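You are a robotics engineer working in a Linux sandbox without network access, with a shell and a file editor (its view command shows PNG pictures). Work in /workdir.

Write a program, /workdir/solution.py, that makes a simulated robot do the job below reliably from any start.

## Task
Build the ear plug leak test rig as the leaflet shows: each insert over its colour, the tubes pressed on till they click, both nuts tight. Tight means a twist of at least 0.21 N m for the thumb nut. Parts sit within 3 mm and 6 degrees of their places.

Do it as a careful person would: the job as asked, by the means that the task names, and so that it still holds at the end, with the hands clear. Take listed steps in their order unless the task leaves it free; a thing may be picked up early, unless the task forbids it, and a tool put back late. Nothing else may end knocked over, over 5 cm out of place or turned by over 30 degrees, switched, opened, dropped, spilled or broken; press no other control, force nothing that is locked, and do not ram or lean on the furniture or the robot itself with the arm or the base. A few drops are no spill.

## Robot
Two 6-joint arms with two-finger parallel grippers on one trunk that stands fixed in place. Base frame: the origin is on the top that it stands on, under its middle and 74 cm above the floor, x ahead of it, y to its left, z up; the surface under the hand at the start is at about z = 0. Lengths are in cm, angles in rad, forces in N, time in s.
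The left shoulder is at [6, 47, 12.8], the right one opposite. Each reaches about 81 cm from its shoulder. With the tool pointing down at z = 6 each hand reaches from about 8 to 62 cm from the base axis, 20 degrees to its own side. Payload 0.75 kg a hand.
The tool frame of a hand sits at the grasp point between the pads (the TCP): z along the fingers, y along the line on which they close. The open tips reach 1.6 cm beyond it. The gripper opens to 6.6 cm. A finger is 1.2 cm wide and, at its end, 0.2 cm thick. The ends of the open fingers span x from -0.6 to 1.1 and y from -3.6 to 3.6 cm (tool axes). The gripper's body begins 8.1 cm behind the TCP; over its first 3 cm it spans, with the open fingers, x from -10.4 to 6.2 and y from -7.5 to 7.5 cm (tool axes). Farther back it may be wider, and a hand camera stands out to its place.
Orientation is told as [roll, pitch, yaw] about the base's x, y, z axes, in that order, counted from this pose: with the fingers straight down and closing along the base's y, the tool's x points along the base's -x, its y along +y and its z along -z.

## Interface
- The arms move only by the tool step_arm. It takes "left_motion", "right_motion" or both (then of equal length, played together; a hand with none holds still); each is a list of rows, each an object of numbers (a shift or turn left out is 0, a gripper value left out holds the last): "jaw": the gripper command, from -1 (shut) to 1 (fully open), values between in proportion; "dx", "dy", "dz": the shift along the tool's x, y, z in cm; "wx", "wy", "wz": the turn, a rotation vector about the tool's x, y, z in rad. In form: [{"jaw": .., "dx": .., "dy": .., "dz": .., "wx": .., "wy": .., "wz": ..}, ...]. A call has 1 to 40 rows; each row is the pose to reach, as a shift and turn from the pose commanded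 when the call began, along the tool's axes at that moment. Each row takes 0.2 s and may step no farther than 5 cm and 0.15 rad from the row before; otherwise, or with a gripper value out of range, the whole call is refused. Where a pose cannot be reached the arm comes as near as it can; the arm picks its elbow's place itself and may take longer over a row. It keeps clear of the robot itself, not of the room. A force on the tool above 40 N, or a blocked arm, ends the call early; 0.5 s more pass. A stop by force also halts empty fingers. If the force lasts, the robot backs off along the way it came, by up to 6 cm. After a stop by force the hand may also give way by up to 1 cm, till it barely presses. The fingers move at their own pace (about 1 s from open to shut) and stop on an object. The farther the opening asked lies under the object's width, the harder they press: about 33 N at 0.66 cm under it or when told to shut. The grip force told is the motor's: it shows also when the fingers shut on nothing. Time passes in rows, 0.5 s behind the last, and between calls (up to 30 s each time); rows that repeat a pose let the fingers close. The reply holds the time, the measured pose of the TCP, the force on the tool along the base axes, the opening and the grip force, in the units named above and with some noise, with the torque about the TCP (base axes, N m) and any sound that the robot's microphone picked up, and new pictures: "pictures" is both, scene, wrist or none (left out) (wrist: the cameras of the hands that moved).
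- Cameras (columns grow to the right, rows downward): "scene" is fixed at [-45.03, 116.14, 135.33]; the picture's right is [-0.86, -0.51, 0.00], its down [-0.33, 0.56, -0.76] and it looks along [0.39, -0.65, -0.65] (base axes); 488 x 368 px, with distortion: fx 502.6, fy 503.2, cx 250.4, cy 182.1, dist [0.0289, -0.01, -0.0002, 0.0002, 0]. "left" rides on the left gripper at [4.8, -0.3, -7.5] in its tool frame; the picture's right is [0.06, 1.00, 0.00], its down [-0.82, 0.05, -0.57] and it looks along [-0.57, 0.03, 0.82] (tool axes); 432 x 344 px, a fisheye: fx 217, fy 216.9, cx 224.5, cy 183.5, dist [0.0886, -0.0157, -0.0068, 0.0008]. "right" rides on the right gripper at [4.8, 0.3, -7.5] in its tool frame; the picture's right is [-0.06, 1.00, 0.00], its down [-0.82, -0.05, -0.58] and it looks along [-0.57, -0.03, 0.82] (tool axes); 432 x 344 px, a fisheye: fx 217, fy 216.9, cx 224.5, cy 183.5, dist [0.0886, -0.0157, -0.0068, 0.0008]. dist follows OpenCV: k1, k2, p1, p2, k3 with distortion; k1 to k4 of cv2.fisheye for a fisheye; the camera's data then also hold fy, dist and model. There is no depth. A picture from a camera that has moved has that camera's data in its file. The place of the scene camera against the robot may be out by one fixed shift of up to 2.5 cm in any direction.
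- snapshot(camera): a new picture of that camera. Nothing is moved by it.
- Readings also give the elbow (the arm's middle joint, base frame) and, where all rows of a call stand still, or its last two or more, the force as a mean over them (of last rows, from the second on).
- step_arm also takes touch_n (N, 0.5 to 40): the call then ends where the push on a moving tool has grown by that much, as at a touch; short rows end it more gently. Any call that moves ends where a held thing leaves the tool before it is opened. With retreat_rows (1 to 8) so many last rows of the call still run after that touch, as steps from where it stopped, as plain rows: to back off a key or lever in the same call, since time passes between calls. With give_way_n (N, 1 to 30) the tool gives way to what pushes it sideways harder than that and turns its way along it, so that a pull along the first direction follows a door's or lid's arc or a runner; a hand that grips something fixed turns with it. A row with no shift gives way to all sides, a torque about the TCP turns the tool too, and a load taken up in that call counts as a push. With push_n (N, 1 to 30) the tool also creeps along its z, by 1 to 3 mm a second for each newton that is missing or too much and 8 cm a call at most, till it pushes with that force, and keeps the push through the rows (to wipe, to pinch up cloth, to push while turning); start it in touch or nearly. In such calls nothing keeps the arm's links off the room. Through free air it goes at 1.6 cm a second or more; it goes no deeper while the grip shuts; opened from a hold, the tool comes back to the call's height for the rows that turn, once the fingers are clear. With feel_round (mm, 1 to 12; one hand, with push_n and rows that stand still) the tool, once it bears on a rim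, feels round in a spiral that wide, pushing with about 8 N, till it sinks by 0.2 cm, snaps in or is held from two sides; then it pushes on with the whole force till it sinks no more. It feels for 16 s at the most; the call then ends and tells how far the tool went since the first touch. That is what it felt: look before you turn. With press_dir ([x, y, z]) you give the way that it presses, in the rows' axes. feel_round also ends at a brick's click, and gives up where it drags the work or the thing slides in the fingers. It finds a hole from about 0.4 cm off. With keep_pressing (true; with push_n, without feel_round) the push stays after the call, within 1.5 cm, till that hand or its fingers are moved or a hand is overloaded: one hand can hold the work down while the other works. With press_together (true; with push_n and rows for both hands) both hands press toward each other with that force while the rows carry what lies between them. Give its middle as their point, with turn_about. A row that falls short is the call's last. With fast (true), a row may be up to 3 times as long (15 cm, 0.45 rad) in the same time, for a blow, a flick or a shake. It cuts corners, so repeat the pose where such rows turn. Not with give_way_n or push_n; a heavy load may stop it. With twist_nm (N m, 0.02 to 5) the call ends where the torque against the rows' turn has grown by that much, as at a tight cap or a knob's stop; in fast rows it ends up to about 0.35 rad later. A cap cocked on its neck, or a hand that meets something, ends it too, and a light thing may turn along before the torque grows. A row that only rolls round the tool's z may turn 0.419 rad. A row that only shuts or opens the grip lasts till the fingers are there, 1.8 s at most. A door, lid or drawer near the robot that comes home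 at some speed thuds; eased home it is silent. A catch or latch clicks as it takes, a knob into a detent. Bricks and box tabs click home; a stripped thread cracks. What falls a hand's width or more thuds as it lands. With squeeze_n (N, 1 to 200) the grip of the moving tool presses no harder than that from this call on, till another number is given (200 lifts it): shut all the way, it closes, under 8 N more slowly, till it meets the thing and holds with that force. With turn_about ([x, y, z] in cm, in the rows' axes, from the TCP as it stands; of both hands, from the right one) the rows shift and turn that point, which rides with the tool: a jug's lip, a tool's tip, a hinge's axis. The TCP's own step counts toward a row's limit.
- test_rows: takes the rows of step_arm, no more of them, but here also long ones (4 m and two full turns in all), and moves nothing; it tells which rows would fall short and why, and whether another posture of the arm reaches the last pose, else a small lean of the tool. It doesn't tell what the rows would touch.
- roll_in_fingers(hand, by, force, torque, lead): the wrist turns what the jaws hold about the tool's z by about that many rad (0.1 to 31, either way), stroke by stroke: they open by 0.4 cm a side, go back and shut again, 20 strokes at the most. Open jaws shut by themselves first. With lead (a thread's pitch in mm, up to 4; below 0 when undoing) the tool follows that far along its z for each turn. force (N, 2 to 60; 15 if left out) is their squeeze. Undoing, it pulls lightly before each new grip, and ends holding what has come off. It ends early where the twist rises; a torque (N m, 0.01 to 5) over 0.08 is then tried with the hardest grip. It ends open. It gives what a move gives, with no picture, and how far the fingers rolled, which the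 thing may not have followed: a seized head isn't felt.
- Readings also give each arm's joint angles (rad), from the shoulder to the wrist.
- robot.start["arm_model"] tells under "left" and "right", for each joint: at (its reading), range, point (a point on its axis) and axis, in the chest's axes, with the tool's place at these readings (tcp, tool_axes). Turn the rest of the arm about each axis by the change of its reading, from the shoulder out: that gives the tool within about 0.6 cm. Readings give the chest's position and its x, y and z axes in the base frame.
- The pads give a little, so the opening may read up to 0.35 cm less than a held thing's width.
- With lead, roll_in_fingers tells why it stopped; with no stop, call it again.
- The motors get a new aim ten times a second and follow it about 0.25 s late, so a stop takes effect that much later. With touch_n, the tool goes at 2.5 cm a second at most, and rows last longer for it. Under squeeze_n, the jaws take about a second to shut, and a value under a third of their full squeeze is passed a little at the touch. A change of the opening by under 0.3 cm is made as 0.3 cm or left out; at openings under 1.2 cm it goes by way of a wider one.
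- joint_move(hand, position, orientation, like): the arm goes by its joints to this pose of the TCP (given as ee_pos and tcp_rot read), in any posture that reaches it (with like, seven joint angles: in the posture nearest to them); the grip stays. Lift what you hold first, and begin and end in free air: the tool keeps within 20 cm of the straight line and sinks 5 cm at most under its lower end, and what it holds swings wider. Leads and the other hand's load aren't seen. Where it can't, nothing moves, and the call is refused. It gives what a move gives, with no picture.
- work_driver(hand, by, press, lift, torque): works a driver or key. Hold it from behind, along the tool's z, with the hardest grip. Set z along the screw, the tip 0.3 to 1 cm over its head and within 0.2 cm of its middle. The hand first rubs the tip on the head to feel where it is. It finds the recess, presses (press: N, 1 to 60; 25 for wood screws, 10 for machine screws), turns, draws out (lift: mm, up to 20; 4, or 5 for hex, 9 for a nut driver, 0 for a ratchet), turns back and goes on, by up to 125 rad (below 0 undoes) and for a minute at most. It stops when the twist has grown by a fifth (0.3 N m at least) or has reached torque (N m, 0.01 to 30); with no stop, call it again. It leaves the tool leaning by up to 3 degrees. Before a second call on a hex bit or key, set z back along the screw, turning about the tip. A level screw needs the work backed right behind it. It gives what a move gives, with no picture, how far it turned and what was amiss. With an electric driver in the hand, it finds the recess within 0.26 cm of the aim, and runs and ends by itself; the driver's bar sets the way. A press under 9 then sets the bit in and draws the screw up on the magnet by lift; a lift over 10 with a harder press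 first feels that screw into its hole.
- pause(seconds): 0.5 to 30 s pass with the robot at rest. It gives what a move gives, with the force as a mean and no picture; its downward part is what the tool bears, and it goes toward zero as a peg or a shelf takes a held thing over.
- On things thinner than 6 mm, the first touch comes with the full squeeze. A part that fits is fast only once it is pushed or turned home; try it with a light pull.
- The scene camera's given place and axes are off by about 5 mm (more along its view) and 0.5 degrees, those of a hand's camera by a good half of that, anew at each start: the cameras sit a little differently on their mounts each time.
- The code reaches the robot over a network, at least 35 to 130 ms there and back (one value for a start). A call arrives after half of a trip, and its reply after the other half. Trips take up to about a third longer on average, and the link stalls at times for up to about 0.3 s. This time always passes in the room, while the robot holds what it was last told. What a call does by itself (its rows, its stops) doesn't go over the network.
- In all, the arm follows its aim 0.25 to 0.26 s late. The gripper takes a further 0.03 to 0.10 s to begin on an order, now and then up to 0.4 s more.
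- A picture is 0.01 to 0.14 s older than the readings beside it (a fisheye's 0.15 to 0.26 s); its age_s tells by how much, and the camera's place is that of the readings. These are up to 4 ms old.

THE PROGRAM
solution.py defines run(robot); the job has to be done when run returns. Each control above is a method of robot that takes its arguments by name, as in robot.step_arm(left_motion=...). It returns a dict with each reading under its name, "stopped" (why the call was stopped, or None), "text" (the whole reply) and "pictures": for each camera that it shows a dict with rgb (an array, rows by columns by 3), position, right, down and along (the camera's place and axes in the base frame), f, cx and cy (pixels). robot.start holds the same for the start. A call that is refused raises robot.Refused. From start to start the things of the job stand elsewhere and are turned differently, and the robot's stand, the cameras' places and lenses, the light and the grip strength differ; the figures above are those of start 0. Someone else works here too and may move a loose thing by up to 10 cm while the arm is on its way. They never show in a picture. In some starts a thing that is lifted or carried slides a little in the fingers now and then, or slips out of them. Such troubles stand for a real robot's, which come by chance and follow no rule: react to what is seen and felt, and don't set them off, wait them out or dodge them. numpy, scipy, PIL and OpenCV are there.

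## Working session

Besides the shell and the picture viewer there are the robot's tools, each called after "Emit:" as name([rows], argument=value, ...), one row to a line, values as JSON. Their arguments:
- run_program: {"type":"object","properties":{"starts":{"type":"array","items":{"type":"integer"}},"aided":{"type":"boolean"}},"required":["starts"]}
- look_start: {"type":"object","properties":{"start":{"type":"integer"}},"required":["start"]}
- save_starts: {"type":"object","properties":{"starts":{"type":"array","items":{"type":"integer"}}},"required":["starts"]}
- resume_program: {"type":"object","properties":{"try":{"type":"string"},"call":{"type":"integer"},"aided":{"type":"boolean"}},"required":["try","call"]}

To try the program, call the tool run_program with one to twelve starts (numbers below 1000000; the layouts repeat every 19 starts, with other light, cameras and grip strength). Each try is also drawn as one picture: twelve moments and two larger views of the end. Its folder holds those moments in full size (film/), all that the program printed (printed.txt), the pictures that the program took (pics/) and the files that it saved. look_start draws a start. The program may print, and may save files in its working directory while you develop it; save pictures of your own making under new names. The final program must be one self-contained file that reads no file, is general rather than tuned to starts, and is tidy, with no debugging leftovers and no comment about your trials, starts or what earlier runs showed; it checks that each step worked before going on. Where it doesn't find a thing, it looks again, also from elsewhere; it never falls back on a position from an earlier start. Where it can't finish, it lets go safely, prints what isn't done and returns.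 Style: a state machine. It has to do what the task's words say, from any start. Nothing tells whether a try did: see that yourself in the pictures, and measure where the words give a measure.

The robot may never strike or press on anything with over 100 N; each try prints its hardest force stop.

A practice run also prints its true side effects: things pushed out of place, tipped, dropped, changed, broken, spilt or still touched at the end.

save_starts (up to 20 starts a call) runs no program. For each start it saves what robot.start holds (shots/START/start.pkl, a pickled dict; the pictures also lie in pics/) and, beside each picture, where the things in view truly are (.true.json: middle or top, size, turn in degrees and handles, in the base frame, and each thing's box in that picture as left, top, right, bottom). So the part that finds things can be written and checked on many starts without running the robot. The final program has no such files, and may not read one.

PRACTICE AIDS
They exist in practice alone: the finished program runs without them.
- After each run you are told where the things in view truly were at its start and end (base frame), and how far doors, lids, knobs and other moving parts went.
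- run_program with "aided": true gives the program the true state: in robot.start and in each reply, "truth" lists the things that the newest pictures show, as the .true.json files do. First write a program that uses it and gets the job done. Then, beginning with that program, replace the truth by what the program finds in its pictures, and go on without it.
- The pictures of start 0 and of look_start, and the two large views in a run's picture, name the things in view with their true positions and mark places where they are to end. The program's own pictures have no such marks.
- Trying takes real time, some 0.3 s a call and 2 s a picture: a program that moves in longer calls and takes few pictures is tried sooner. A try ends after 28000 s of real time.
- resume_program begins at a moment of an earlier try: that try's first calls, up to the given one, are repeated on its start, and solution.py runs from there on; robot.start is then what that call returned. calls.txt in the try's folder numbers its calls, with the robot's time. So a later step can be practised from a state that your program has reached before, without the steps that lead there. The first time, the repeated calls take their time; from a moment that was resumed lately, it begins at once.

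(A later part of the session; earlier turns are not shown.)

```bash
cd /workdir && sed -n 1,330p src/80_builder.py
```

```text
# ------------------------------------------------------------------------------------ the job

@dataclass
class Step:
    """One part's way into the rig."""
    kind: str
    tone: str
    seat: np.ndarray  # its pose on the base
    ledges: tuple     # the heights above that at which it may catch on a rim
    torque: float = 0  # for a nut that is on its post already: how tight it is to be made, in N m

    def __str__(self):
        name = f"{self.tone} insert" if self.kind == "insert" else self.kind
        return f"{'tighten' if self.torque else 'fit'} the {name} at x = {self.seat[0, 3]:.1f}"


# Torques as the wrist reads them, with 0.03 N m of its own friction: the aim for a nut, and the least that will do.
TIGHT, JUST_TIGHT = 0.31, 0.26
STEPS = [Step("tray", "grey", shift(z=BASE_TOP), (0.4,))]
STEPS += [Step("deck", "grey", shift(z=5.6), (POST_TOP - 5.6, THREAD_END - 5.6))]
STEPS += [Step("insert", colour, shift(x=x, z=5.6), (1.0,)) for colour, x in LABELS.items()]
STEPS += [Step("tube", "grey", shift(x=x, z=8.0), (0.9,)) for x in LABELS.values()]
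STEPS += [Step("bar", "grey", shift(z=15.8), (POST_TOP - 15.8, THREAD_END - 15.8))]
STEPS += [Step("nut", "brass", shift(x=x, z=NUT_START), (POST_TOP - NUT_START,)) for x in POSTS]
STEPS += [Step("nut", "brass", shift(x=x, z=NUT_END), (), torque) for x, torque in zip(POSTS[::-1] * 2, (0.11, TIGHT, TIGHT))]
FEET = {kind: np.array([[-x, 0, 0], [x, 0, 0]]) for kind, x in (("tray", 7.8), ("deck", POSTS[1]), ("bar", POSTS[1]))}
PECKS = np.vstack([np.zeros((2, 3)), ring(0.09, 5), np.zeros(3), ring(0.19, 8)])[:, :2]
# Tool poses of the left arm from which its camera sees the table: position, yaw, pitch.
SURVEY = [((36, 32, 27), 0.0, -0.15), ((18, 28, 27), -0.2, -0.3), ((17, 9, 27), -0.5, -0.15), ((22, 7, 27), 0.1, 0.35),
          ((31, 9, 27), -0.3, 0.0), ((31, 13, 26), -1.5, 0.3), ((39, 17, 27), -2.2, 0.2), ((44, 20, 28), -0.7, 0.1)]
PARKING = ((30, 44, 28), 0.0, 0.0)
SEARCH_TARGETS = np.array([(x, y, 0) for x in (4, 22, 40) for y in (-36, -12, 12, 36)])
STROKE = 5.0       # of the wrist, on a nut
POST_REACH = 50.0  # from a shoulder: how far out an upright hand works on a nut with ease
TOWS = np.vstack([np.zeros(3)] + [ring(radius, 16) for radius in (1.2, 2.4, 3.6)])
MAX_SETBACKS = 10  # for one step


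def mirrored(arm, position, yaw, pitch):
    return pointing_down(np.multiply(position, (1, arm.side, 1)), yaw * arm.side, pitch)


class Builder:
    """The state machine. Each state is a method that gives the next state."""

    def __init__(self, robot):
        self.link = Link(robot)
        self.arms = [Arm(name, self.link) for name in ("left", "right")]
        self.arm = self.arms[0]                   # the arm at work; the other one is parked
        self.world = World(self.arms)
        self.todo, self.setbacks = list(STEPS), 0
        self.space = Space([])
        self.table_colour = self.view = None
        self.part = self.pick = self.drop = None  # the part at hand, and where it is taken and left
        self.spot = None                          # its place on the table, if it goes there first
        self.grip = None                          # the tool in the part's frame, while it is held
        self.grip_seen, self.grip_tries = False, 0
        self.aside = np.zeros(2)                  # from the seat as reckoned to the seat as last seen
        self.placed = False                       # the part is on the rig, but its step is not finished

    def run(self):
        state = self.survey
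        while state:
            try:
                state = state()
            except Setback as setback:
                state = self.after(setback)
        print("Not done: " + "; ".join(map(str, self.todo)) if self.todo else "The rig is built.")

    def after(self, setback):
        print(f"Setback{f' ({self.step})' if self.todo else ''}: {setback}")
        self.setbacks += 1
        if self.setbacks <= MAX_SETBACKS:
            return self.recover
        return self.give_up if self.setbacks <= MAX_SETBACKS + 3 else None

    @property
    def step(self):
        return self.todo[0]

    def load(self):
        return None if self.grip is None else apply(inv(self.grip), self.part.shape.skin)

    def holding(self):
        return abs(self.arm.opening - WIDTH[self.part.kind] + 0.15) < 0.45

    def place(self):
        return shift(*self.aside) @ self.world.base.pose @ self.step.seat if self.spot is None else self.spot

    def goal(self):
        """The tool's pose with the part in its next place."""
        return self.place() @ self.drop.symmetry @ self.grip

    # -- moving

    def travel(self, goal):
        self.arm.glide(self.space.route(self.arm, self.arm.joints, goal, self.arm.opening, self.load()))

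    def park(self):
        goal = self.arm.joints_for(mirrored(self.arm, *PARKING))
        if abs(self.arm.joints - goal).max() > 0.15:
            self.travel(goal)

    def engage(self, arm):
        if arm is not self.arm:
            self.park()
            self.arm = arm

    def withdraw(self):
        """Straight up into free air."""
        arm = self.arm
        arm.anchor()
        height = self.space.headroom(arm, arm.opening, self.load())
        if height:
            arm.straight(shift(z=height) @ arm.tool(arm.joints), 0.4)

    # -- looking

    def take_view(self):
        self.view = View(self.arm, self.arm.rest(5, picture=True))
        if self.table_colour is not None:
            self.view.classify(self.table_colour)
        return self.view

    def look(self):
        """Takes a picture, measures what the hand holds and checks the table. Gives the things it showed."""
        view, world = self.take_view(), self.world
        if self.grip is not None:
            self.measure_grip(view)
        shown = world.update(view)
        if world.base in shown:
            self.aside = ((world.base_as_seen(view) - world.base.pose) @ self.step.seat)[:2, 3]
        return shown

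    def look_at(self, target, rank):
        """Looks at a point from the easiest side, or from another one for a higher rank."""
        arms = self.arms if self.grip is None else [self.arm]
        options = [(cost + (arm is not self.arm), arm, joints) for arm in arms
                   for cost, joints in self.space.lookouts(arm, target, FULL_OPENING, self.load())]
        if not options:
            return []
        _, arm, joints = sorted(options, key=lambda option: option[0])[2 * rank % len(options)]
        self.engage(arm)
        self.travel(joints)
        if self.grip is None:
            arm.set_opening(FULL_OPENING, 4)
        return self.look()

    def measure_grip(self, view):
        """Fits the held part between the pads; farther afield if it has slid or swung there."""
        to_camera, held = inv(view.arm.mount()), inv(self.grip)
        centred = shift(held[0, 3], 0, held[2, 3]) @ turn(y=np.arctan2(held[0, 2], held[2, 2]))

        def fit_near(swing, slack, doubt):
            guess = shift(z=1.0) @ turn(y=swing) @ shift(z=-1.0) @ centred
            return Fitter(view.between_fingers(), self.part.shape, self.part.tone, to_camera @ guess,
                          to_camera @ shift(z=1.0), (0.01, slack, 0.01, doubt, 0.05, doubt)).run()

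        fit = fit_near(0, 0.01 if self.part.kind == "nut" else 0.1, 0.3)
        if not fit.good():
            fit = max((fit_near(swing, 0.1, 0.7) for swing in spread(-0.8, 0.8, 0.2)), key=Fit.merit)
        self.grip_seen = fit.good()
        if self.grip_seen:
            self.grip = inv(view.arm.mount() @ fit.pose)
        view.loads = [(self.part.shape, to_camera @ inv(self.grip))]

    def insist_on_grip(self):
        if not (self.grip_seen and self.holding()):
            raise Setback("the part does not show in the hand")

    def vantage(self, near):
        """Joints close to the pose from which the camera sees much of the base past the load."""
        arm, options = self.arm, []
        for radius, lift in itertools.product((0, 5, 10, 15), (0, 4)):
            for offset in ring(radius, 8 if radius else 1):
                joints = arm.joints_for(shift(*offset + (0, 0, lift)) @ near)
                if joints is not None and self.space.clearance(arm, joints, arm.opening, self.load()) >= FREE_AIR:
                    fitter = self.world.fitter(self.view, self.world.base, camera=arm.tool(joints) @ arm.mount())
                    options.append((min(len(fitter.edges(fitter.guess).points), 220) - 4 * (radius + lift), joints))
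        return max(options, key=lambda option: option[0], default=(0, self.drop.top))[1]

    # -- states: finding things

    def survey(self):
        """Sweeps both cameras over the table; from other angles after a setback."""
        views, veer = [], 0.35 * np.sin(2 * self.setbacks)
        for arm in self.arms:
            x, y, _ = arm.tool(arm.joints)[:3, 3]
            if abs(y) < 20:
                arm.glide(arm.path([pointing_down((x - 2, y + 3 * arm.side, 26))]))
            arm.glide(arm.path([mirrored(arm, *PARKING)]), jaw=1)
        for self.arm in self.arms:
            for position, yaw, pitch in SURVEY:
                self.arm.glide(self.arm.path([mirrored(self.arm, position, yaw + veer, pitch)]))
                views.append(self.take_view())
            self.arm.glide(self.arm.path([mirrored(self.arm, *PARKING)]))
        self.table_colour = np.median(np.vstack([view.colour[:140][view.clear[:140]][::7] for view in views]), axis=0)
        for view in views:
            view.classify(self.table_colour)
        self.world.find_base(views)
        if self.world.base is None:
            raise Setback("the base is nowhere to be seen")
        self.world.resight(views)
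        self.world.detect(views)
        for arm in self.arms:
            arm.mount_doubt = 8
        for view in views:
            view.clear = view.clear_of_fingers()
        self.world.resight(views)
        return self.plan

    def missing(self):
        """The parts that are not found, the one that is needed now first."""
        parts = [item for item in self.world.unfound if item[0] in WIDTH]
        return sorted(parts, key=lambda item: item != (self.step.kind, self.step.tone))

    def search(self):
        """Looks for a missing part: where it was last, from several sides, and then all over the table."""
        world, wanted, views = self.world, self.missing()[0], [self.view]
        self.space, count = Space(world.bodies), world.unfound.count(wanted)
        last = world.last_seen.get(wanted, world.base.centre) * (1, 1, 0)
        targets = [(last, rank) for rank in range(3)]
        targets += [(target, 0) for target in sorted(SEARCH_TARGETS, key=lambda target: norm(target - last))]
        for target, rank in targets:
            world.detect(views[-3:])
            if world.unfound.count(wanted) < count:
                return self.plan
            self.look_at(target, rank)
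            views.append(self.view)
        raise Setback(f"the {wanted[1]} {wanted[0]} is nowhere to be seen")

    def find_rig(self):
        for rank in range(4):
            if self.world.refind_base(self.view):
                return self.plan
            self.look_at(self.world.base.centre, rank)
        raise Setback("the base is nowhere to be seen")

    # -- states: bringing a part to its place

    def drops(self, space, grips):
        step = self.step
        return space.stations(self.arms, step.kind, self.world.base.pose @ step.seat, step.ledges[0] + 1.0, grips)

    def plan(self):
        """Chooses a part, an arm and a grip; and a spot on the way, if no one grip serves both ends."""
        if not self.todo:
            return self.finish
        step, world = self.step, self.world
        if step.torque:
            return self.tighten
        if self.placed:
            return self.check
        if self.grip is not None:
            return self.reroute
        if self.missing() and (self.setbacks < 2 or not world.loose(step.kind, step.tone)):
            return self.search
        plans = []
        for part in world.loose(step.kind, step.tone):
            space = Space([body for body in world.bodies if body is not part])
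            picks = space.stations(self.arms, step.kind, part.pose, LIFT, GRIPS[step.kind])
            drops = self.drops(space, GRIPS[step.kind])
            plans.append((space.direct(picks, drops), part, space, picks, drops))
        (_, self.pick, self.drop), self.part, self.space, picks, drops = min(plans, key=lambda plan: (plan[0][0], not plan[3]))
        self.spot = None
        if self.pick is None:
            self.pick, self.drop, self.spot = self.space.relay(step.kind, picks, drops)
        return self.approach

    def reroute(self):
        """Finds a way on for the part as it now sits in the hand: to the rig, or to the table for a fresh grip."""
        self.space, self.spot = Space(self.world.bodies), None
        self.grip_tries += 1
        key = self.arm, id(self.grip)
        self.drop = self.drops(self.space, [(0, self.grip)]).get(key)
        if self.drop is None or not (self.grip_seen and self.holding()) or self.grip_tries > 3:
            held = {key: Station(self.arm, self.grip, np.eye(4), 0, self.arm.joints, 0)}
            _, self.drop, self.spot = self.space.relay(self.step.kind, held, self.drops(self.space, GRIPS[self.step.kind]))
        return self.carry

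    def approach(self):
        self.engage(self.pick.arm)
        before = self.part.pose
        self.travel(self.pick.top)
        self.arm.set_opening(FULL_OPENING, 3)
        shown = self.look()
        if self.part in self.world.bodies and self.part not in shown:
            self.world.lose(self.part)
        if self.part not in shown or norm(untwist(inv(before) @ self.part.pose)[3:]) > 0.6:
            raise Setback("the part is not where it was")
        return self.grasp

    def grasp(self):
        arm, tool, opening = self.arm, self.pick.tool(self.part.pose), open_for(self.part.kind)
        arm.straight(shift(z=self.pick.height) @ tool, 1.0, jaw=jaw_for(opening))
        for height in (3.0, 1.0, 0.35, 0.0):
            arm.straight(shift(z=height) @ tool, 0.5)
        arm.set_opening(0, 8)
        if not self.holding():
            arm.set_opening(opening)
            self.world.forget(self.part)
            raise Setback("the fingers did not close on the part")
        self.world.remove(self.part)
        self.grip = inv(self.part.pose @ self.pick.symmetry) @ arm.tool(arm.joints)
        self.grip_tries, self.link.clicked = 0, False
        aside = self.space.way_out(apply(self.part.pose, self.part.shape.skin))
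        if aside.any():
            arm.straight(shift(*aside[:2], 0.4) @ tool, 0.3)
        arm.straight(shift(*aside[:2], self.pick.height) @ tool, 1.0)
        self.look()
        self.insist_on_grip()
        return self.carry

    def carry(self):
        arm = self.arm
        if self.spot is None:
            self.travel(self.vantage(arm.tool(self.drop.top)))
            if self.world.base not in self.look() and not self.world.refind_base(self.view):
                return self.find_rig
        for arrived in (False, True):
            slid = untwist(inv(self.drop.grip) @ self.grip)
            if norm(slid[:3]) > 0.12 or norm(slid[3:]) > 0.8 or norm((arm.tool(self.drop.top) - self.goal())[:2, 3]) > 1.5:
                raise Setback("the part has slid in the fingers, or its place has moved")
            if not arrived:
                joints = arm.joints_for(shift(z=self.drop.height) @ self.goal(), margin=0)
                self.travel(self.drop.top if joints is None else joints)
                self.look()
        return self.seat

    def misses(self, offset=(0, 0)):
```

```bash
cd /workdir && sed -n 330,600p src/80_builder.py
```

```text
    def misses(self, offset=(0, 0)):
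        """From where each foot of the held part is to stand to where it is."""
        feet = apply(inv(self.grip), FEET.get(self.part.kind, np.zeros((1, 3))))
        return apply(self.arm.tool(self.arm.joints), feet) - apply(shift(*offset) @ self.goal(), feet)

    def height(self):
        return self.misses()[:, 2].mean()

    def move_to(self, height, step=0.2, **options):
        self.arm.straight(shift(z=height) @ self.goal(), step, **options)

    def hover(self, height, offset=(0, 0)):
        for _ in range(6):
            self.arm.nudge(shift(*offset, height) @ self.goal())
            if norm((self.misses(offset) - (0, 0, height)) * (1, 1, 0.4)).max() < 0.05:
                break

    def peck(self, ledge, attempt):
        """Comes straight down on a rim from just above it; a little to the side on later attempts."""
        offset = PECKS[attempt]
        self.hover(ledge + 0.2, offset)
        for depth in (-0.05, 0.1, 0.3, 0.45)[:3 if self.part.kind in FEET else 4]:
            self.arm.nudge(shift(*offset, ledge - depth) @ self.goal(), learn=depth < 0.2)

    def tip_in(self, ledge, attempt):
        """Dips one side of a plate's holes past the step on the posts, slides up to them and levels it."""
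        side, along, place = (-1) ** attempt, (0, 0.06, -0.06)[attempt // 2 % 3], self.place()
        for roll, across, depth in ((0.035, -0.08, -0.2), (0.035, -0.08, 0.15), (0.03, 0.12, 0.25), (0, 0.05, 0.35)):
            pose = place @ shift(along, side * across, ledge - depth) @ turn(x=side * roll) @ inv(place) @ self.goal()
            self.arm.straight(pose, 0.1 if across < 0 else 0.03, learn=depth < 0)

    def feel_past(self, ledge, way):
        """Lowers the part past a rim that may catch it."""
        self.move_to(ledge + 0.6, 0.6)
        for attempt in range(len(PECKS)):
            way(ledge, attempt)
            self.look()
            self.insist_on_grip()
            if self.misses()[:, 2].max() < ledge - (0.11 if self.part.kind in FEET else 0.22):
                return
        raise Setback("the part does not go in")

    def lower(self):
        """Takes the part down to its place; a plate that tilts and jams is measured and levelled."""
        for _ in range(3):
            for height in spread(0, max(self.height(), 0.01), 1.0)[-2::-1]:
                self.move_to(max(height, 0.05), learn=height > 0)
                if self.height() > height + 0.4:
                    break
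            else:
                return
            self.look()
            self.move_to(self.height() + 0.3)
        raise Setback("the part is blocked")

    def seat(self):
        if self.spot is None:
            self.insist_on_grip()
            for ledge, way in zip(self.step.ledges, (self.peck, self.tip_in)):
                self.feel_past(ledge, way)
        self.lower()
        return self.tow if self.spot is None and self.step.kind == "deck" else self.release

    def overreach(self, base_pose):
        posts = apply(base_pose, FEET["deck"])[:, :2]
        return max(min(norm(arm.root()[:2, 3] - post) for arm in self.arms) - POST_REACH for post in posts)

    def tow(self):
        """Slides the rig a little by its deck, if an upright hand could not reach over both posts otherwise."""
        world, base = self.world, self.world.base
        others = Space([body for body in world.bodies if body is not base and body.seat is None])
        for way in sorted(TOWS, key=lambda way: 3 * max(self.overreach(shift(*way) @ base.pose), 0) + norm(way)):
            if not way.any():
                break
            swept = apply(base.pose, base.shape.skin) + np.outer((0.3, 0.6, 1), way)[:, None]
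            if others.gap(swept).min() > 0.5 and others.station(self.arm, "deck", shift(*way) @ self.place(), self.grip,
                                                                self.drop.symmetry, self.drop.height):
                world.forget(base)
                world.move_rig(shift(*way) @ base.pose)
                self.move_to(0.05, 0.15, learn=False)
                break
        return self.release

    def release(self):
        arm, goal = self.arm, self.goal()
        arm.aim = arm.joints
        arm.set_opening(open_for(self.part.kind))
        self.placed = self.spot is None
        self.part.pose, self.grip = goal @ inv(self.grip), None
        self.part.seat = self.step.seat @ self.drop.symmetry if self.placed else None
        self.world.bodies.append(self.part)
        arm.straight(shift(z=self.drop.height) @ goal, 0.8)
        self.look()
        return self.plan

    def check(self):
        """Looks whether the part stands in its place; from other sides too before it is taken up again."""
        part, self.space = self.part, Space(self.world.bodies)
        for rank in range(4):
            if rank:
                self.look_at(part.centre, rank - 1)
            pose = self.fit_part(0.2, 0.03)
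            if pose is not None and part.is_near(pose):
                return {"tube": self.press, "nut": self.run_down}.get(part.kind, self.advance)
        pose = self.fit_part(1.0, 0.1)
        part.seat, self.placed = None, False
        if pose is None:
            self.world.lose(part)
        else:
            part.pose = pose
        raise Setback("the part is not in its place")

    def advance(self):
        if self.todo.pop(0).kind in ("deck", "bar"):
            self.world.join(self.part)
        self.placed, self.setbacks = False, 0
        return self.plan

    # -- states: making parts fast

    def take_station(self, grips, rise):
        """Brings the better arm over the part that stands on the rig."""
        space = Space([body for body in self.world.bodies if body is not self.part])
        stations = space.stations(self.arms, self.part.kind, self.part.pose, rise, grips).values()
        if not stations:
            raise Setback("no arm reaches the part on the rig")
        self.pick = min(stations, key=lambda station: station.cost + 0.3 * (station.arm is not self.arm))
        self.engage(self.pick.arm)
        self.travel(self.pick.top)

    def fit_part(self, doubt, tilt=0.015):
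        """The pose of the part on the rig as the newest picture has it, or None."""
        fit = self.world.fitter(self.view, self.part, doubt, tilt).run()
        return self.view.camera() @ fit.pose if fit.good() else None

    def sight_part(self, doubt):
        """Looks at the part on the rig; gives the way from its middle as reckoned to its middle as seen."""
        self.look()
        pose = self.fit_part(doubt)
        return np.zeros(3) if pose is None else apply(pose, self.part.shape.skin.mean(0)) - self.part.centre

    def press(self):
        """Sets both fingertips on the tube's rim and pushes, harder and harder, till it clicks."""
        if self.link.clicked:
            return self.advance
        self.take_station(ON_RIM, 3.0)
        arm, tool = self.arm, shift(*self.sight_part(0.12)[:2]) @ self.pick.tool(self.part.pose)
        arm.set_opening(2.55)
        arm.straight(shift(z=1.0) @ tool, 0.5)
        for height in (0.5, 0.3, 0.3):
            arm.nudge(shift(z=height) @ tool)
        force = 0
        while force < 60 and not self.link.clicked:
            arm.push(tool, force, force := force + 3)
        while force > 0:
            arm.push(tool, force, force := max(force - 6, 0))
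        arm.nudge(shift(z=0.3) @ arm.tool(arm.joints))
        arm.straight(shift(z=self.pick.height) @ tool, 0.8)
        if not self.link.clicked:
            raise Setback("the tube does not click")
        self.part.seat = shift(z=-0.2) @ self.part.seat
        return self.advance

    def sink_nut(self, way):
        self.part.seat = shift(z=-way) @ self.part.seat
        self.world.move_rig(self.world.base.pose)

    def regrip_nut(self, squeeze):
        """Opens the fingers, winds the wrist back, centres the hand on the nut and shuts them again."""
        arm = self.arm
        arm.set_opening(open_for("nut"), 3)
        arm.spin(-arm.spun - STROKE / 2, 0.4)
        aside = self.sight_part(0.3)
        if aside[2] > 0.3:
            self.sink_nut(0.1 - aside[2])
        middle, tool = self.part.pose[:3, 3] + (*aside[:2], self.pick.grip[2, 3]), arm.tool(arm.joints)
        tool = pointing_down(middle, np.arctan2(-tool[1, 0], -tool[0, 0]))
        if norm(middle - arm.tool(arm.joints)[:3, 3]) > 0.5:
            arm.straight(tool, 0.3)
        for _ in range(5):
            if norm((middle - arm.tool(arm.joints)[:3, 3]) * (1, 1, 0.5)) > 0.05:
                arm.nudge(tool)
        arm.aim = arm.joints
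        arm.set_opening(0, 6, squeeze)
        if not self.holding():
            self.leave_nut()
            raise Setback("the fingers did not close on the nut")

    def turn_nut(self, angle, speed):
        self.arm.spin(angle, speed)
        self.sink_nut(LEAD * angle)

    def leave_nut(self):
        self.arm.set_opening(open_for("nut"))
        self.withdraw()

    def run_down(self):
        """Spins the nut down to just above the bar: one nut that pressed on it alone would tip it."""
        self.take_station(ON_NUT, 1.5)
        for _ in range(16):
            left = (self.part.seat[2, 3] - NUT_END - 0.04) / LEAD
            if left < 1:
                self.leave_nut()
                return self.advance
            self.regrip_nut(12)
            self.turn_nut(min(left, STROKE), 0.3)
        self.leave_nut()
        raise Setback("the nut does not go down its thread")

    def tighten(self):
        """Turns the nut on in small steps till two readings in a row show the torque; regrips where the pads slip."""
        seated = [body for body in self.world.bodies if body.kind == "nut" and body.seat is not None]
        self.part = min(seated, key=lambda body: norm((body.seat - self.step.seat)[:3, 3]))
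        self.take_station(ON_NUT, 1.5)
        arm, wanted = self.arm, self.step.torque
        for _ in range(4):
            self.regrip_nut(200)
            torques, start = [0, 0], arm.tool(arm.joints)[:3, 3]
            while arm.spun < STROKE / 2:
                self.turn_nut(0.07 if torques[-1] < 0.2 else 0.04, 0.04)
                torques.append(arm.torque)
                if min(torques[-2:]) > wanted:
                    self.leave_nut()
                    return self.advance
                if arm.opening < 2.68 or norm(arm.tool(arm.joints)[:3, 3] - start) > 0.35:
                    wanted = min(wanted, max(wanted - 0.025, JUST_TIGHT))
                    break
        self.leave_nut()
        raise Setback("the nut does not get tight")

    # -- states: trouble and the end

    def get_clear(self):
        """Notes it if the hand has lost its part, and takes the hand into free air."""
        arm = self.arm
        arm.anchor()
        if self.grip is not None and arm.opening < 0.5:
            self.part.pose, self.grip = arm.tool(arm.joints) @ inv(self.grip), None
            self.world.lose(self.part)
        if self.grip is None and arm.squeezing:
            arm.set_opening(open_for(self.part.kind))
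        self.withdraw()

    def recover(self):
        """Gets the hand clear and takes stock."""
        if self.world.base is None:
            return self.survey
        self.get_clear()
        if self.grip is None:
            self.arm.set_opening(FULL_OPENING)
        self.look()
        return self.plan

    def give_up(self):
        """Sets down on the table what the hand still holds."""
        self.get_clear()
        if self.grip is not None:
            self.space = Space(self.world.bodies)
            self.spot, self.drop = self.space.put_aside(self.arm, self.part.kind, self.grip)
            self.travel(self.drop.top)
            self.lower()
            self.release()
        return self.finish

    def finish(self):
        self.park()


def run(robot):
    Builder(robot).run()
```

```bash
cd /workdir && cat dev/dbg.py dev/e3.py dev/ed.py dev/build.py dev/st.py dev/q.py; ls runs | tail -20
```

```text
def rd(a,name): return np.array(a.link.readings[f"{a.name}_{name}"])
Arm.read=rd
def overlay(b,view,name,extra=(),k=2):
    o=cv2.resize(view.lens['rgb'][...,::-1],None,fx=k,fy=k,interpolation=cv2.INTER_CUBIC);C=inv(view.camera())
    items=[(x.shape,C@x.pose,(0,0,255)) for x in b.world.bodies]+[(s,p,(255,0,255)) for s,p in list(view.loads)+list(extra)]
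    for i,(s,p,col) in enumerate(items):
        f=Fitter(view,s,'grey',p,p,np.ones(6),[(a,c) for j,(a,c,_) in enumerate(items) if j!=i])
        for u in f.edges(p).pixels: cv2.circle(o,tuple((((u+.5)*k-.5)*16).astype(int)),10,col,-1,cv2.LINE_AA,4)
    cv2.putText(o,name,(4,16),0,0.6,(0,255,255),1);cv2.imwrite(name+'.jpg',o)
_call=Link.call
def call(l,name,**k):
    r=_call(l,name,**k)
    if r['stopped'] or extra(r): print('   #%d %s'%(l.robot.n(),name),r['stopped'] or '',*extra(r))
    return r
Link.call=call
_straight=Arm.straight
def straight(a,pose,step,**k):
    _straight(a,pose,step,**k);M=a.tool(a.joints)
    if Debug.verbose: print('   #%d z %.2f err'%(a.link.robot.n(),pose[2,3]),((M-pose)[:3,3]*10).round(1),'F',a.read('force'),'w',a.opening)
Arm.straight=straight
_push=Arm.push
def push(a,pose,f0,f):
    c=a.link.clicked;_push(a,pose,f0,f)
    if Debug.pushes or c!=a.link.clicked: print('   push',f,((a.tool(a.joints)-pose)[:3,3]*10).round(1),a.read('force'),a.opening)
Arm.push=push
_turn=Builder.turn_nut
def turn_nut(b,angle,speed):
    _turn(b,angle,speed);print('%.2f'%b.arm.torque,end=' ')
Builder.turn_nut=turn_nut
def register():
    m=types.ModuleType(__name__);m.__dict__.update(globals());sys.modules[__name__]=m
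class Debug(Builder):
    verbose=False;pushes=False
    def __init__(s,robot):
        s.spy=Spy(robot);super().__init__(s.spy);s.t0=time.time()
    def n(s): return s.spy.n()
    def dump(s,state):
        register();keep=(s.spy,s.space,s.view);s.spy=s.link.robot=s.space=None
        if keep[2] is not None: s.view=copy.copy(s.view);s.view.slopes=s.view.colour=s.view.ridges=None
        try: pickle.dump((s,state,keep[0].n()),open('state%03d.pkl'%keep[0].n(),'wb'))
        finally: s.spy,s.space,s.view=keep;s.link.robot=s.spy
    @staticmethod
    def resume(robot,path):
        register();s,state,n=pickle.load(open(path,'rb'));s.spy=s.link.robot=Spy(robot);s.spy.first=n;s.t0=time.time()
        fresh=Builder(s.spy)
        if 'arm' not in s.__dict__: s.arm=s.pick.arm
        for k,v in fresh.__dict__.items(): s.__dict__.setdefault(k,v)
        for k,v in fresh.world.__dict__.items(): s.world.__dict__.setdefault(k,v)
        s.todo=STEPS[len(STEPS)-len(s.todo):]
        s.space=Space([x for x in s.world.bodies if x is not s.part])
        if s.view is not None:
            v=s.view;w=View(v.arm,{**s.link.readings,'pictures':{v.arm.name:v.lens}});v.arm.mounts.pop();v.slopes,v.colour=w.slopes,w.colour;v.classify(s.table_colour)
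        return s,getattr(s,state)
    def look(s):
        g=s.grip;P=s.world.base.pose if s.world.base else None;old=list(s.world.bodies)
        try: shown=super().look()
        finally: overlay(s,s.view,'v%03d'%s.n())
        d=untwist(inv(P)@s.world.base.pose)
        gd=None if g is None else untwist(g@inv(s.grip))*np.r_[[57.3]*3,[10]*3]
        print('   #%d look'%s.n(),''.join(x.kind[0] for x in shown),*(['base d %.1f %.1f %.1f'%(d[3]*10,d[4]*10,np.degrees(d[2]))] if norm(d[3:])>0.03 else []),*(['grip d',gd.round(1)] if g is not None and abs(gd).max()>0.8 else []),*(['UNSEEN'] if g is not None and not s.grip_seen else []),*(['miss',(s.misses()*[10,10,1]).round(2).tolist(),'Fz',s.arm.read('force')[2]] if g is not None and s.drop and norm(s.misses()[0,:2])<1 else []),*['GONE '+str(x) for x in old if x not in s.world.bodies])
        return shown
def drive(b,state,stop=lambda b,st:False,quiet=False):
    out=sys.stdout;notes=[]
    if quiet: sys.stdout=open('log.txt','w',buffering=1)
    try:
        while state:
            b.dump(state.__name__)
            if stop(b,state): break
            print('#%d t%.0f/%.0f %s %s'%(b.n(),b.link.readings['time'],time.time()-b.t0,state.__name__,b.step if b.todo else ''),flush=True)
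            st=state
            try: state=state()
            except Setback as e: notes.append('#%d %s %s: %s'%(b.n(),st.__name__,b.step.kind if b.todo else '',str(e)[:70]));print('SETBACK',end=' ');state=b.after(e);continue
            if state==b.approach or st==b.reroute: print('   ',b.drop.arm.name,b.part.centre,'cost %.1f %.1f'%(b.pick.cost,b.drop.cost),'tilt %.0f'%np.degrees(np.arctan2(-b.drop.grip[0,2],-b.drop.grip[2,2])),'h',b.pick.height,b.drop.height,'' if b.spot is None else b.spot[:2,3])
            if st==b.survey: print('   unfound',b.world.unfound)
    except Exception: print(traceback.format_exc()[-1200:]);notes.append(traceback.format_exc()[-500:])
    finally:
        b.spy.save();sys.stdout=out
        if quiet: print('left',len(b.todo),'real %.0f s'%(time.time()-b.t0));print('\n'.join(notes[:12]))
def run(robot):
    b=Debug(robot);drive(b,b.survey,quiet=True)
def sub(f,a,b,n=1):
    f=__import__('glob').glob('/workdir/src/%s*.py'%f)[0] if str(f).isdigit() else f
    s=open(f).read();assert s.count(a)>=1,(f,a);assert n==0 or s.count(a)==1,('many',a);open(f,'w').write(s.replace(a,b))
import sys,glob
src=''.join(open(f).read() for f in sorted(glob.glob('/workdir/src/[0-9]*.py'))).rstrip('\n')+'\n'
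if len(sys.argv)>1: src+='\n\n'+open('/workdir/dev/harness.py').read()+''.join(open(f).read() for f in sys.argv[1:])
open('/workdir/solution.py','w').write(src)
print(src.count('\n'),'lines')
exec(open('/workdir/dev/replay.py').read().split("if __name__")[0])
import types
_m=types.ModuleType('<run_path>');_m.__dict__.update(globals());sys.modules['<run_path>']=_m
_logs={}
def state(run,n):
    return upgrade(pickle.load(open(f'/workdir/runs/{run}/state{n:03d}.pkl','rb'))[0])
def logof(run):
    if run not in _logs:
        L=pickle.load(open(f'/workdir/runs/{run}/log.pkl','rb'));first=min(int(f[-7:-4]) for f in glob.glob(f'/workdir/runs/{run}/state*.pkl'));_logs[run]={first+i:x for i,x in enumerate(L)}
    return _logs[run]
def viewof(b,run,n):
    r=logof(run)[n][2];arm=[a for a in b.arms if a.name in r['pictures']][0];v=View(arm,r);v.classify(b.table_colour);return v
def draw(v,items,box=None,k=3,gamma=0.7):
    o=cv2.resize((255*(v.lens['rgb'][...,::-1]/255.)**gamma).astype(np.uint8),None,fx=k,fy=k,interpolation=cv2.INTER_CUBIC)
    for s,p in items:
        f=Fitter(v,s,'grey',p,p,np.ones(6));_,_,pr,px,nm,_=f.edges(p)
        if not len(px): continue
        off,fd=v.find_edges(px,nm,pr,2)
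        for u,a,b_ in zip(px,off,fd): cv2.circle(o,tuple((((u+.5)*k-.5)*16).astype(int)),22,(0,255,255) if b_ and abs(a)<1 else (255,0,255),-1,cv2.LINE_AA,4)
    return o if box is None else o[box[1]*k:box[3]*k,box[0]*k:box[2]*k]
exec(open('/workdir/dev/fitshape.py').read())
runs=['045_start20','045_start22','045_start23','045_start26']
D=gather(runs,'tray')
def make(hy,t,dx,dt,dz):
    s=Shape().box(7.8,hy,2.6).rectangle(0,0,7.8-t,hy-t,2.6)
    for x in(-dx-dt,-dx+dt,dx-dt,dx+dt): s.edge(np.outer(spread(-1.6,1.6,0.6),[0,1,0])+[x,0,dz],[0,1,0])
    s.boxes=[(np.array([-7.8,-hy,0]),np.array([7.8,hy,dz])),(np.array([-7.8,hy-t,0]),np.array([7.8,hy,2.6])),(np.array([-7.8,-hy,0]),np.array([7.8,t-hy,2.6]))]
    return s
for p0 in((2.2,0.26,2.63,0.15,2.3),(2.2,0.24,2.6,0.12,2.25),(2.2,0.24,2.6,0.14,2.4)): descend(D,make,p0,(0.04,0.02,0.01))
for name,sh in(('old',SHAPES['tray']),('new',make(2.2,0.26,2.63,0.15,2.33))):
  print(name)
  for run,n0,n in(('045_start20',85,84),('045_start22',62,61),('045_start23',91,90),('045_start26',93,92)):
    b=state(run,n0);b.part.shape=sh;v=viewof(b,run,n);b.link.readings.update(logof(run)[n][2]);b.measure_grip(v);b.measure_grip(v)
    print(run,(b.misses()*10).round(1).tolist())
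029_start19
030_start19
031_start19
032_start19
033_start19
034_start19
035_start19
036_start19
037_start19
038_start19
039_start19
040_start19
041_start19
042_start19
043_start19
044_start19
045_start20
045_start22
045_start23
045_start26
```

```bash
cd /workdir && cat dev/harness.py dev/replay.py dev/fitshape.py dev/t5.py dev/t3.py; ls runs/045_start23 | head -80; ls shots 2>/dev/null
```

```text
import pickle,time,traceback,types,sys,copy
np.set_printoptions(precision=2,suppress=True,linewidth=190)
class Spy:
    def __init__(s,robot): s.robot=robot;s.start=robot.start;s.Refused=robot.Refused;s.log=[('start',{},robot.start)]
    first=0
    def n(s): return s.first+len(s.log)-1
    def __getattr__(s,name):
        def f(**k):
            r=getattr(s.robot,name)(**k);s.log.append((name,k,r));return r
        return f
    def save(s): pickle.dump(s.log,open('log.pkl','wb'))
def extra(r): return [l for l in r['text'].split('\n') if not l.startswith(('time','left_','right_','chest','left joints','right joints'))]
def upgrade(b):
    W=b.world
    for x in W.bodies+W.retired+[b.part]:
        if x is not None and 'shape' not in x.__dict__: x.shape=SHAPES[x.kind]
    for x in list(W.bodies):
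        if x.kind in('deck','bar') and x.seat is not None and not(x is b.part and getattr(b,'placed',False)): W.join(x)
    return b
exec(open('/workdir/dev/load.py').read())
exec(open('/workdir/dev/harness.py').read());exec(open('/workdir/dev/dbg.py').read())
Spy.save=lambda s:None
class Fake:
    class Refused(Exception): pass
    def __init__(s,run): s.log=pickle.load(open(run+'/log.pkl','rb'));s.start=s.log[0][2];s.i=0
    def __getattr__(s,name):
        def f(**k):
            s.i+=1;assert s.log[s.i][0]==name,(s.i,name,s.log[s.i][0]);return s.log[s.i][2]
        return f
if __name__=='__main__':
    import cProfile,pstats
    f=Fake(os.path.abspath(sys.argv[1]));os.makedirs('/tmp/rp',exist_ok=True);os.chdir('/tmp/rp')
    b=Debug(f);b.verbose=False
    drive(b,b.survey,lambda b,st:st.__name__=='plan')
    p=cProfile.Profile();p.enable();drive(b,b.plan);p.disable()
    pstats.Stats(p).sort_stats('cumtime').print_stats(28)
exec(open('/workdir/dev/st.py').read())
def looks(run):
    "yields (state before, n, view)"
    L=logof(run);S=sorted(int(f[-7:-4]) for f in glob.glob(f'/workdir/runs/{run}/state*.pkl'))
    for n,(nm,k,r) in L.items():
        if nm!='start' and r.get('pictures'):
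            s=max(x for x in S if x<n)
            if s>0: yield s,n
def gather(runs,kind,far=True):
    D=[]
    for run in runs:
        last=None
        for s,n in looks(run):
            if s!=last: b=state(run,s);last=s
            for x in b.world.bodies+[b.part]:
                if x is not None and x.kind!='base': x.shape=SHAPES[x.kind]
            if not b.todo or b.step.kind!=kind: continue
            v=viewof(b,run,n);b.link.readings.update(logof(run)[n][2])
            if b.grip is not None and b.holding():
                b.measure_grip(v)
                if b.grip_seen: C=inv(v.arm.mount());D.append((run,n,'hand',Fitter(v.between_fingers(),b.part.shape,b.part.tone,C@inv(b.grip),C@shift(z=1.0),(0.01,0.1,0.01,0.3,0.05,0.3))))
            elif far and b.part in b.world.bodies and b.grip is None and v.opening>6:
                f=b.world.fitter(v,b.part,0.3);fit=f.run()
                if fit.good(): f.guess=fit.pose;D.append((run,n,'table',f))
    return D
def cost(D,shape,cap=1.5):
    tot=0;ms=[]
    for *_,f in D:
        f.shape=shape;fit=f.refine(f.guess,(4,3,2));_,_,pr,px,nm,_=f.edges(fit.pose)
        off,fd=f.view.find_edges(px,nm,pr,3);tot+=np.mean(np.where(fd,np.minimum(abs(off),cap),cap)**2);ms.append(fit.matched)
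    return tot/len(D),np.mean(ms)
def descend(D,make,p,steps):
    p=np.array(p,float);best=cost(D,make(*p));print(best)
    for st in steps:
        for _ in range(2):
            for i in range(len(p)):
                for sg in(1,-1):
                    while True:
                        q=p.copy();q[i]+=sg*st;c=cost(D,make(*q))
                        if c[0]<best[0]-1e-3: p,best=q,c
                        else: break
        print(st,p,best,flush=True)
    return p
exec(open('/workdir/dev/load.py').read())
class R: start=pickle.load(open('/workdir/shots/0/start.pkl','rb'))
def world(s):
    B=[]
    for t in truth(s):
        k={'plate':'deck'}.get(t['name'].split()[-1],t['name'].split()[-1]);P=shift(*t['centre'][:2])
        if k in('base','deck','bar','tray','insert','nut'): B.append(Body(k,'brass' if k=='nut' else 'grey',P@turn(z=np.radians(t['yaw']))))
        if k=='tube': B.append(Body(k,'grey',P@turn(z=np.radians(t['yaw']+90))@LYING_TUBE))
        if k=='leaflet': B.append(Body(k,'grey',P@turn(z=np.radians(t['yaw']))@shift(y=-5.35)@LEANING_LEAFLET))
    if not any(b.kind=='leaflet' for b in B):
        LF=pickle.load(open('/workdir/dev/leaflets.pkl','rb'))
        B.append(Body('leaflet','grey',LF[s if s in LF else 0]))
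    for b,c in zip([b for b in B if b.kind=='insert'],LABELS): b.tone=c
    return sorted(B,key=lambda b:b.kind!='base')
def tilt(g): return np.degrees(np.arctan2(-g[0,2],-g[2,2]))
def simulate(b,out):
    for step in STEPS:
        b.todo=[step]
        for _ in range(3):
            t=time.process_time()
            try: b.plan()
            except Setback as e:
                out.append('<<%s: %s>>'%(step.kind,e));c=[x for x in b.world.bodies if (x.kind,x.tone)==(step.kind,step.tone) and x.seat is None]
                if c: c[0].pose=b.world.base.pose@step.seat;c[0].seat=step.seat
                break
            p,q=b.pick,b.drop;ld=apply(inv(p.symmetry@p.grip),b.part.shape.skin)
            try: n=len(b.space.route(p.arm,p.top,q.top,WIDTH[step.kind],apply(inv(p.grip),b.part.shape.skin)))
            except Setback: n='X'
            out.append('%s:%s%.1f/%d/%s%s'%(step.kind[:3],p.arm.name[0],p.cost+q.cost,tilt(p.grip),n,'' if b.spot is None else '>(%d,%d)'%tuple(b.spot[:2,3]))+('[%ds]'%(time.process_time()-t) if time.process_time()-t>8 else ''))
            b.part.pose=b.place()
            if b.spot is None: b.part.seat=step.seat;break
        if step.kind=='tube':
            sp=Space([x for x in b.world.bodies if x is not b.part]);S=sp.stations(b.arms,'tube',b.world.base.pose@step.seat,3.0,ON_RIM).values()
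            out.append('rim%d'%tilt(min(S,key=lambda s:s.cost).grip) if S else '<<rim>>')
if __name__=='__main__':
  for s in map(int,sys.argv[1:]):
    b=Builder(R);b.world.bodies=world(s);b.world.base=b.world.bodies[0];out=[];t0=time.time()
    simulate(b,out)
    print(s,'%.0fs'%(time.time()-t0),' '.join(out),flush=True)
exec(open('/workdir/dev/load.py').read())
def draw(v,w,k=2):
    o=cv2.resize(v.lens['rgb'][...,::-1],None,fx=k,fy=k,interpolation=cv2.INTER_CUBIC);C=inv(v.camera())
    for b in w.bodies:
        f=Fitter(v,b.shape,b.tone,C@b.pose,C@b.pose,np.ones(6),[(x.shape,C@x.pose) for x in w.bodies if x is not b])
        for u in f.edges(C@b.pose).pixels: cv2.circle(o,tuple((((u+.5)*k-.5)*16).astype(int)),12,(0,0,255),-1,cv2.LINE_AA,4)
    return o
def errs(w,s):
    out=[]
    for b in w.bodies:
        nm={'deck':'plate'}.get(b.kind,b.kind);ts=[t for t in truth(s) if nm in t['name']]
        ts=ts or [dict(centre=[0,0,0],yaw=0)];c=b.centre if b.kind!='base' else b.pose[:3,3]
        t=min(ts,key=lambda t:norm(np.array(t['centre'][:2])-c[:2]));e=c[:2]-t['centre'][:2]
        yaw=np.degrees(np.arctan2(b.pose[1,0],b.pose[0,0]))
        q=np.array([(f.count,f.matched,f.weakest) for *_,f in b.sightings])
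        out.append(f"{b.kind[:3]} {norm(e)*10:.1f}"+(f"/{(yaw-t['yaw']+90)%180-90:.1f}" if b.kind in('base','deck','bar','tray','leaflet') else '')+f"({len(q)},{np.median(q[:,1]):.2f},{np.min(q[:,2]):.2f})")
    return ' '.join(out)
if __name__=='__main__':
  for d in sys.argv[1:]:
    t0=time.time();s=int(d.split('start')[1])
    log=pickle.load(open(d+'/log.pkl','rb'));arms={h:Kinematics(h) for h in('left','right')}
    V=[View(arms[h],r) for n,k,r in log[1:] for h in arms if h in r.get('pictures',{})][:16]
    tc=np.median(np.vstack([v.colour[:140][v.clear[:140]][::7] for v in V]),0)
    for v in V: v.classify(tc)
    w=World(list(arms.values()));w.find_base(V);n0=[x[0].name[0] for x in w.base.sightings];t1=time.time()
    w.resight(V);t2=time.time();w.detect(V);t3=time.time();w.resight(V)
    print(s,''.join(n0),len(w.bodies),'t %.1f %.1f %.1f %.1f'%(t1-t0,t2-t1,t3-t2,time.time()-t3),errs(w,s),flush=True)
    pickle.dump((w,V),open(d+'/world.pkl','wb')) if len(sys.argv)==2 else 0
  tile([draw(v,w,1.3) for v in V[1:16:2]],'dev/m.png',4)
calls.txt
film
film.png
log.pkl
log.txt
pics
printed.txt
solution.py
state000.pkl
state038.pkl
state041.pkl
state049.pkl
state053.pkl
state091.pkl
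state094.pkl
state097.pkl
state105.pkl
state109.pkl
state132.pkl
state135.pkl
state140.pkl
state148.pkl
state152.pkl
state160.pkl
state163.pkl
state166.pkl
state174.pkl
state178.pkl
state187.pkl
state190.pkl
state193.pkl
state201.pkl
state206.pkl
state214.pkl
state217.pkl
state221.pkl
state229.pkl
state234.pkl
state247.pkl
state250.pkl
state274.pkl
state278.pkl
state286.pkl
state291.pkl
state301.pkl
state304.pkl
state307.pkl
state330.pkl
state334.pkl
state342.pkl
state344.pkl
state350.pkl
state353.pkl
state357.pkl
state365.pkl
state369.pkl
state377.pkl
state380.pkl
state405.pkl
state408.pkl
state416.pkl
state421.pkl
state439.pkl
state442.pkl
state446.pkl
state454.pkl
state458.pkl
state470.pkl
state473.pkl
state525.pkl
state528.pkl
state536.pkl
state540.pkl
state549.pkl
state552.pkl
state555.pkl
state613.pkl
state671.pkl
state763.pkl
state778.pkl
0
1
10
11
12
13
14
15
16
17
18
2
3
4
5
6
7
8
9
```

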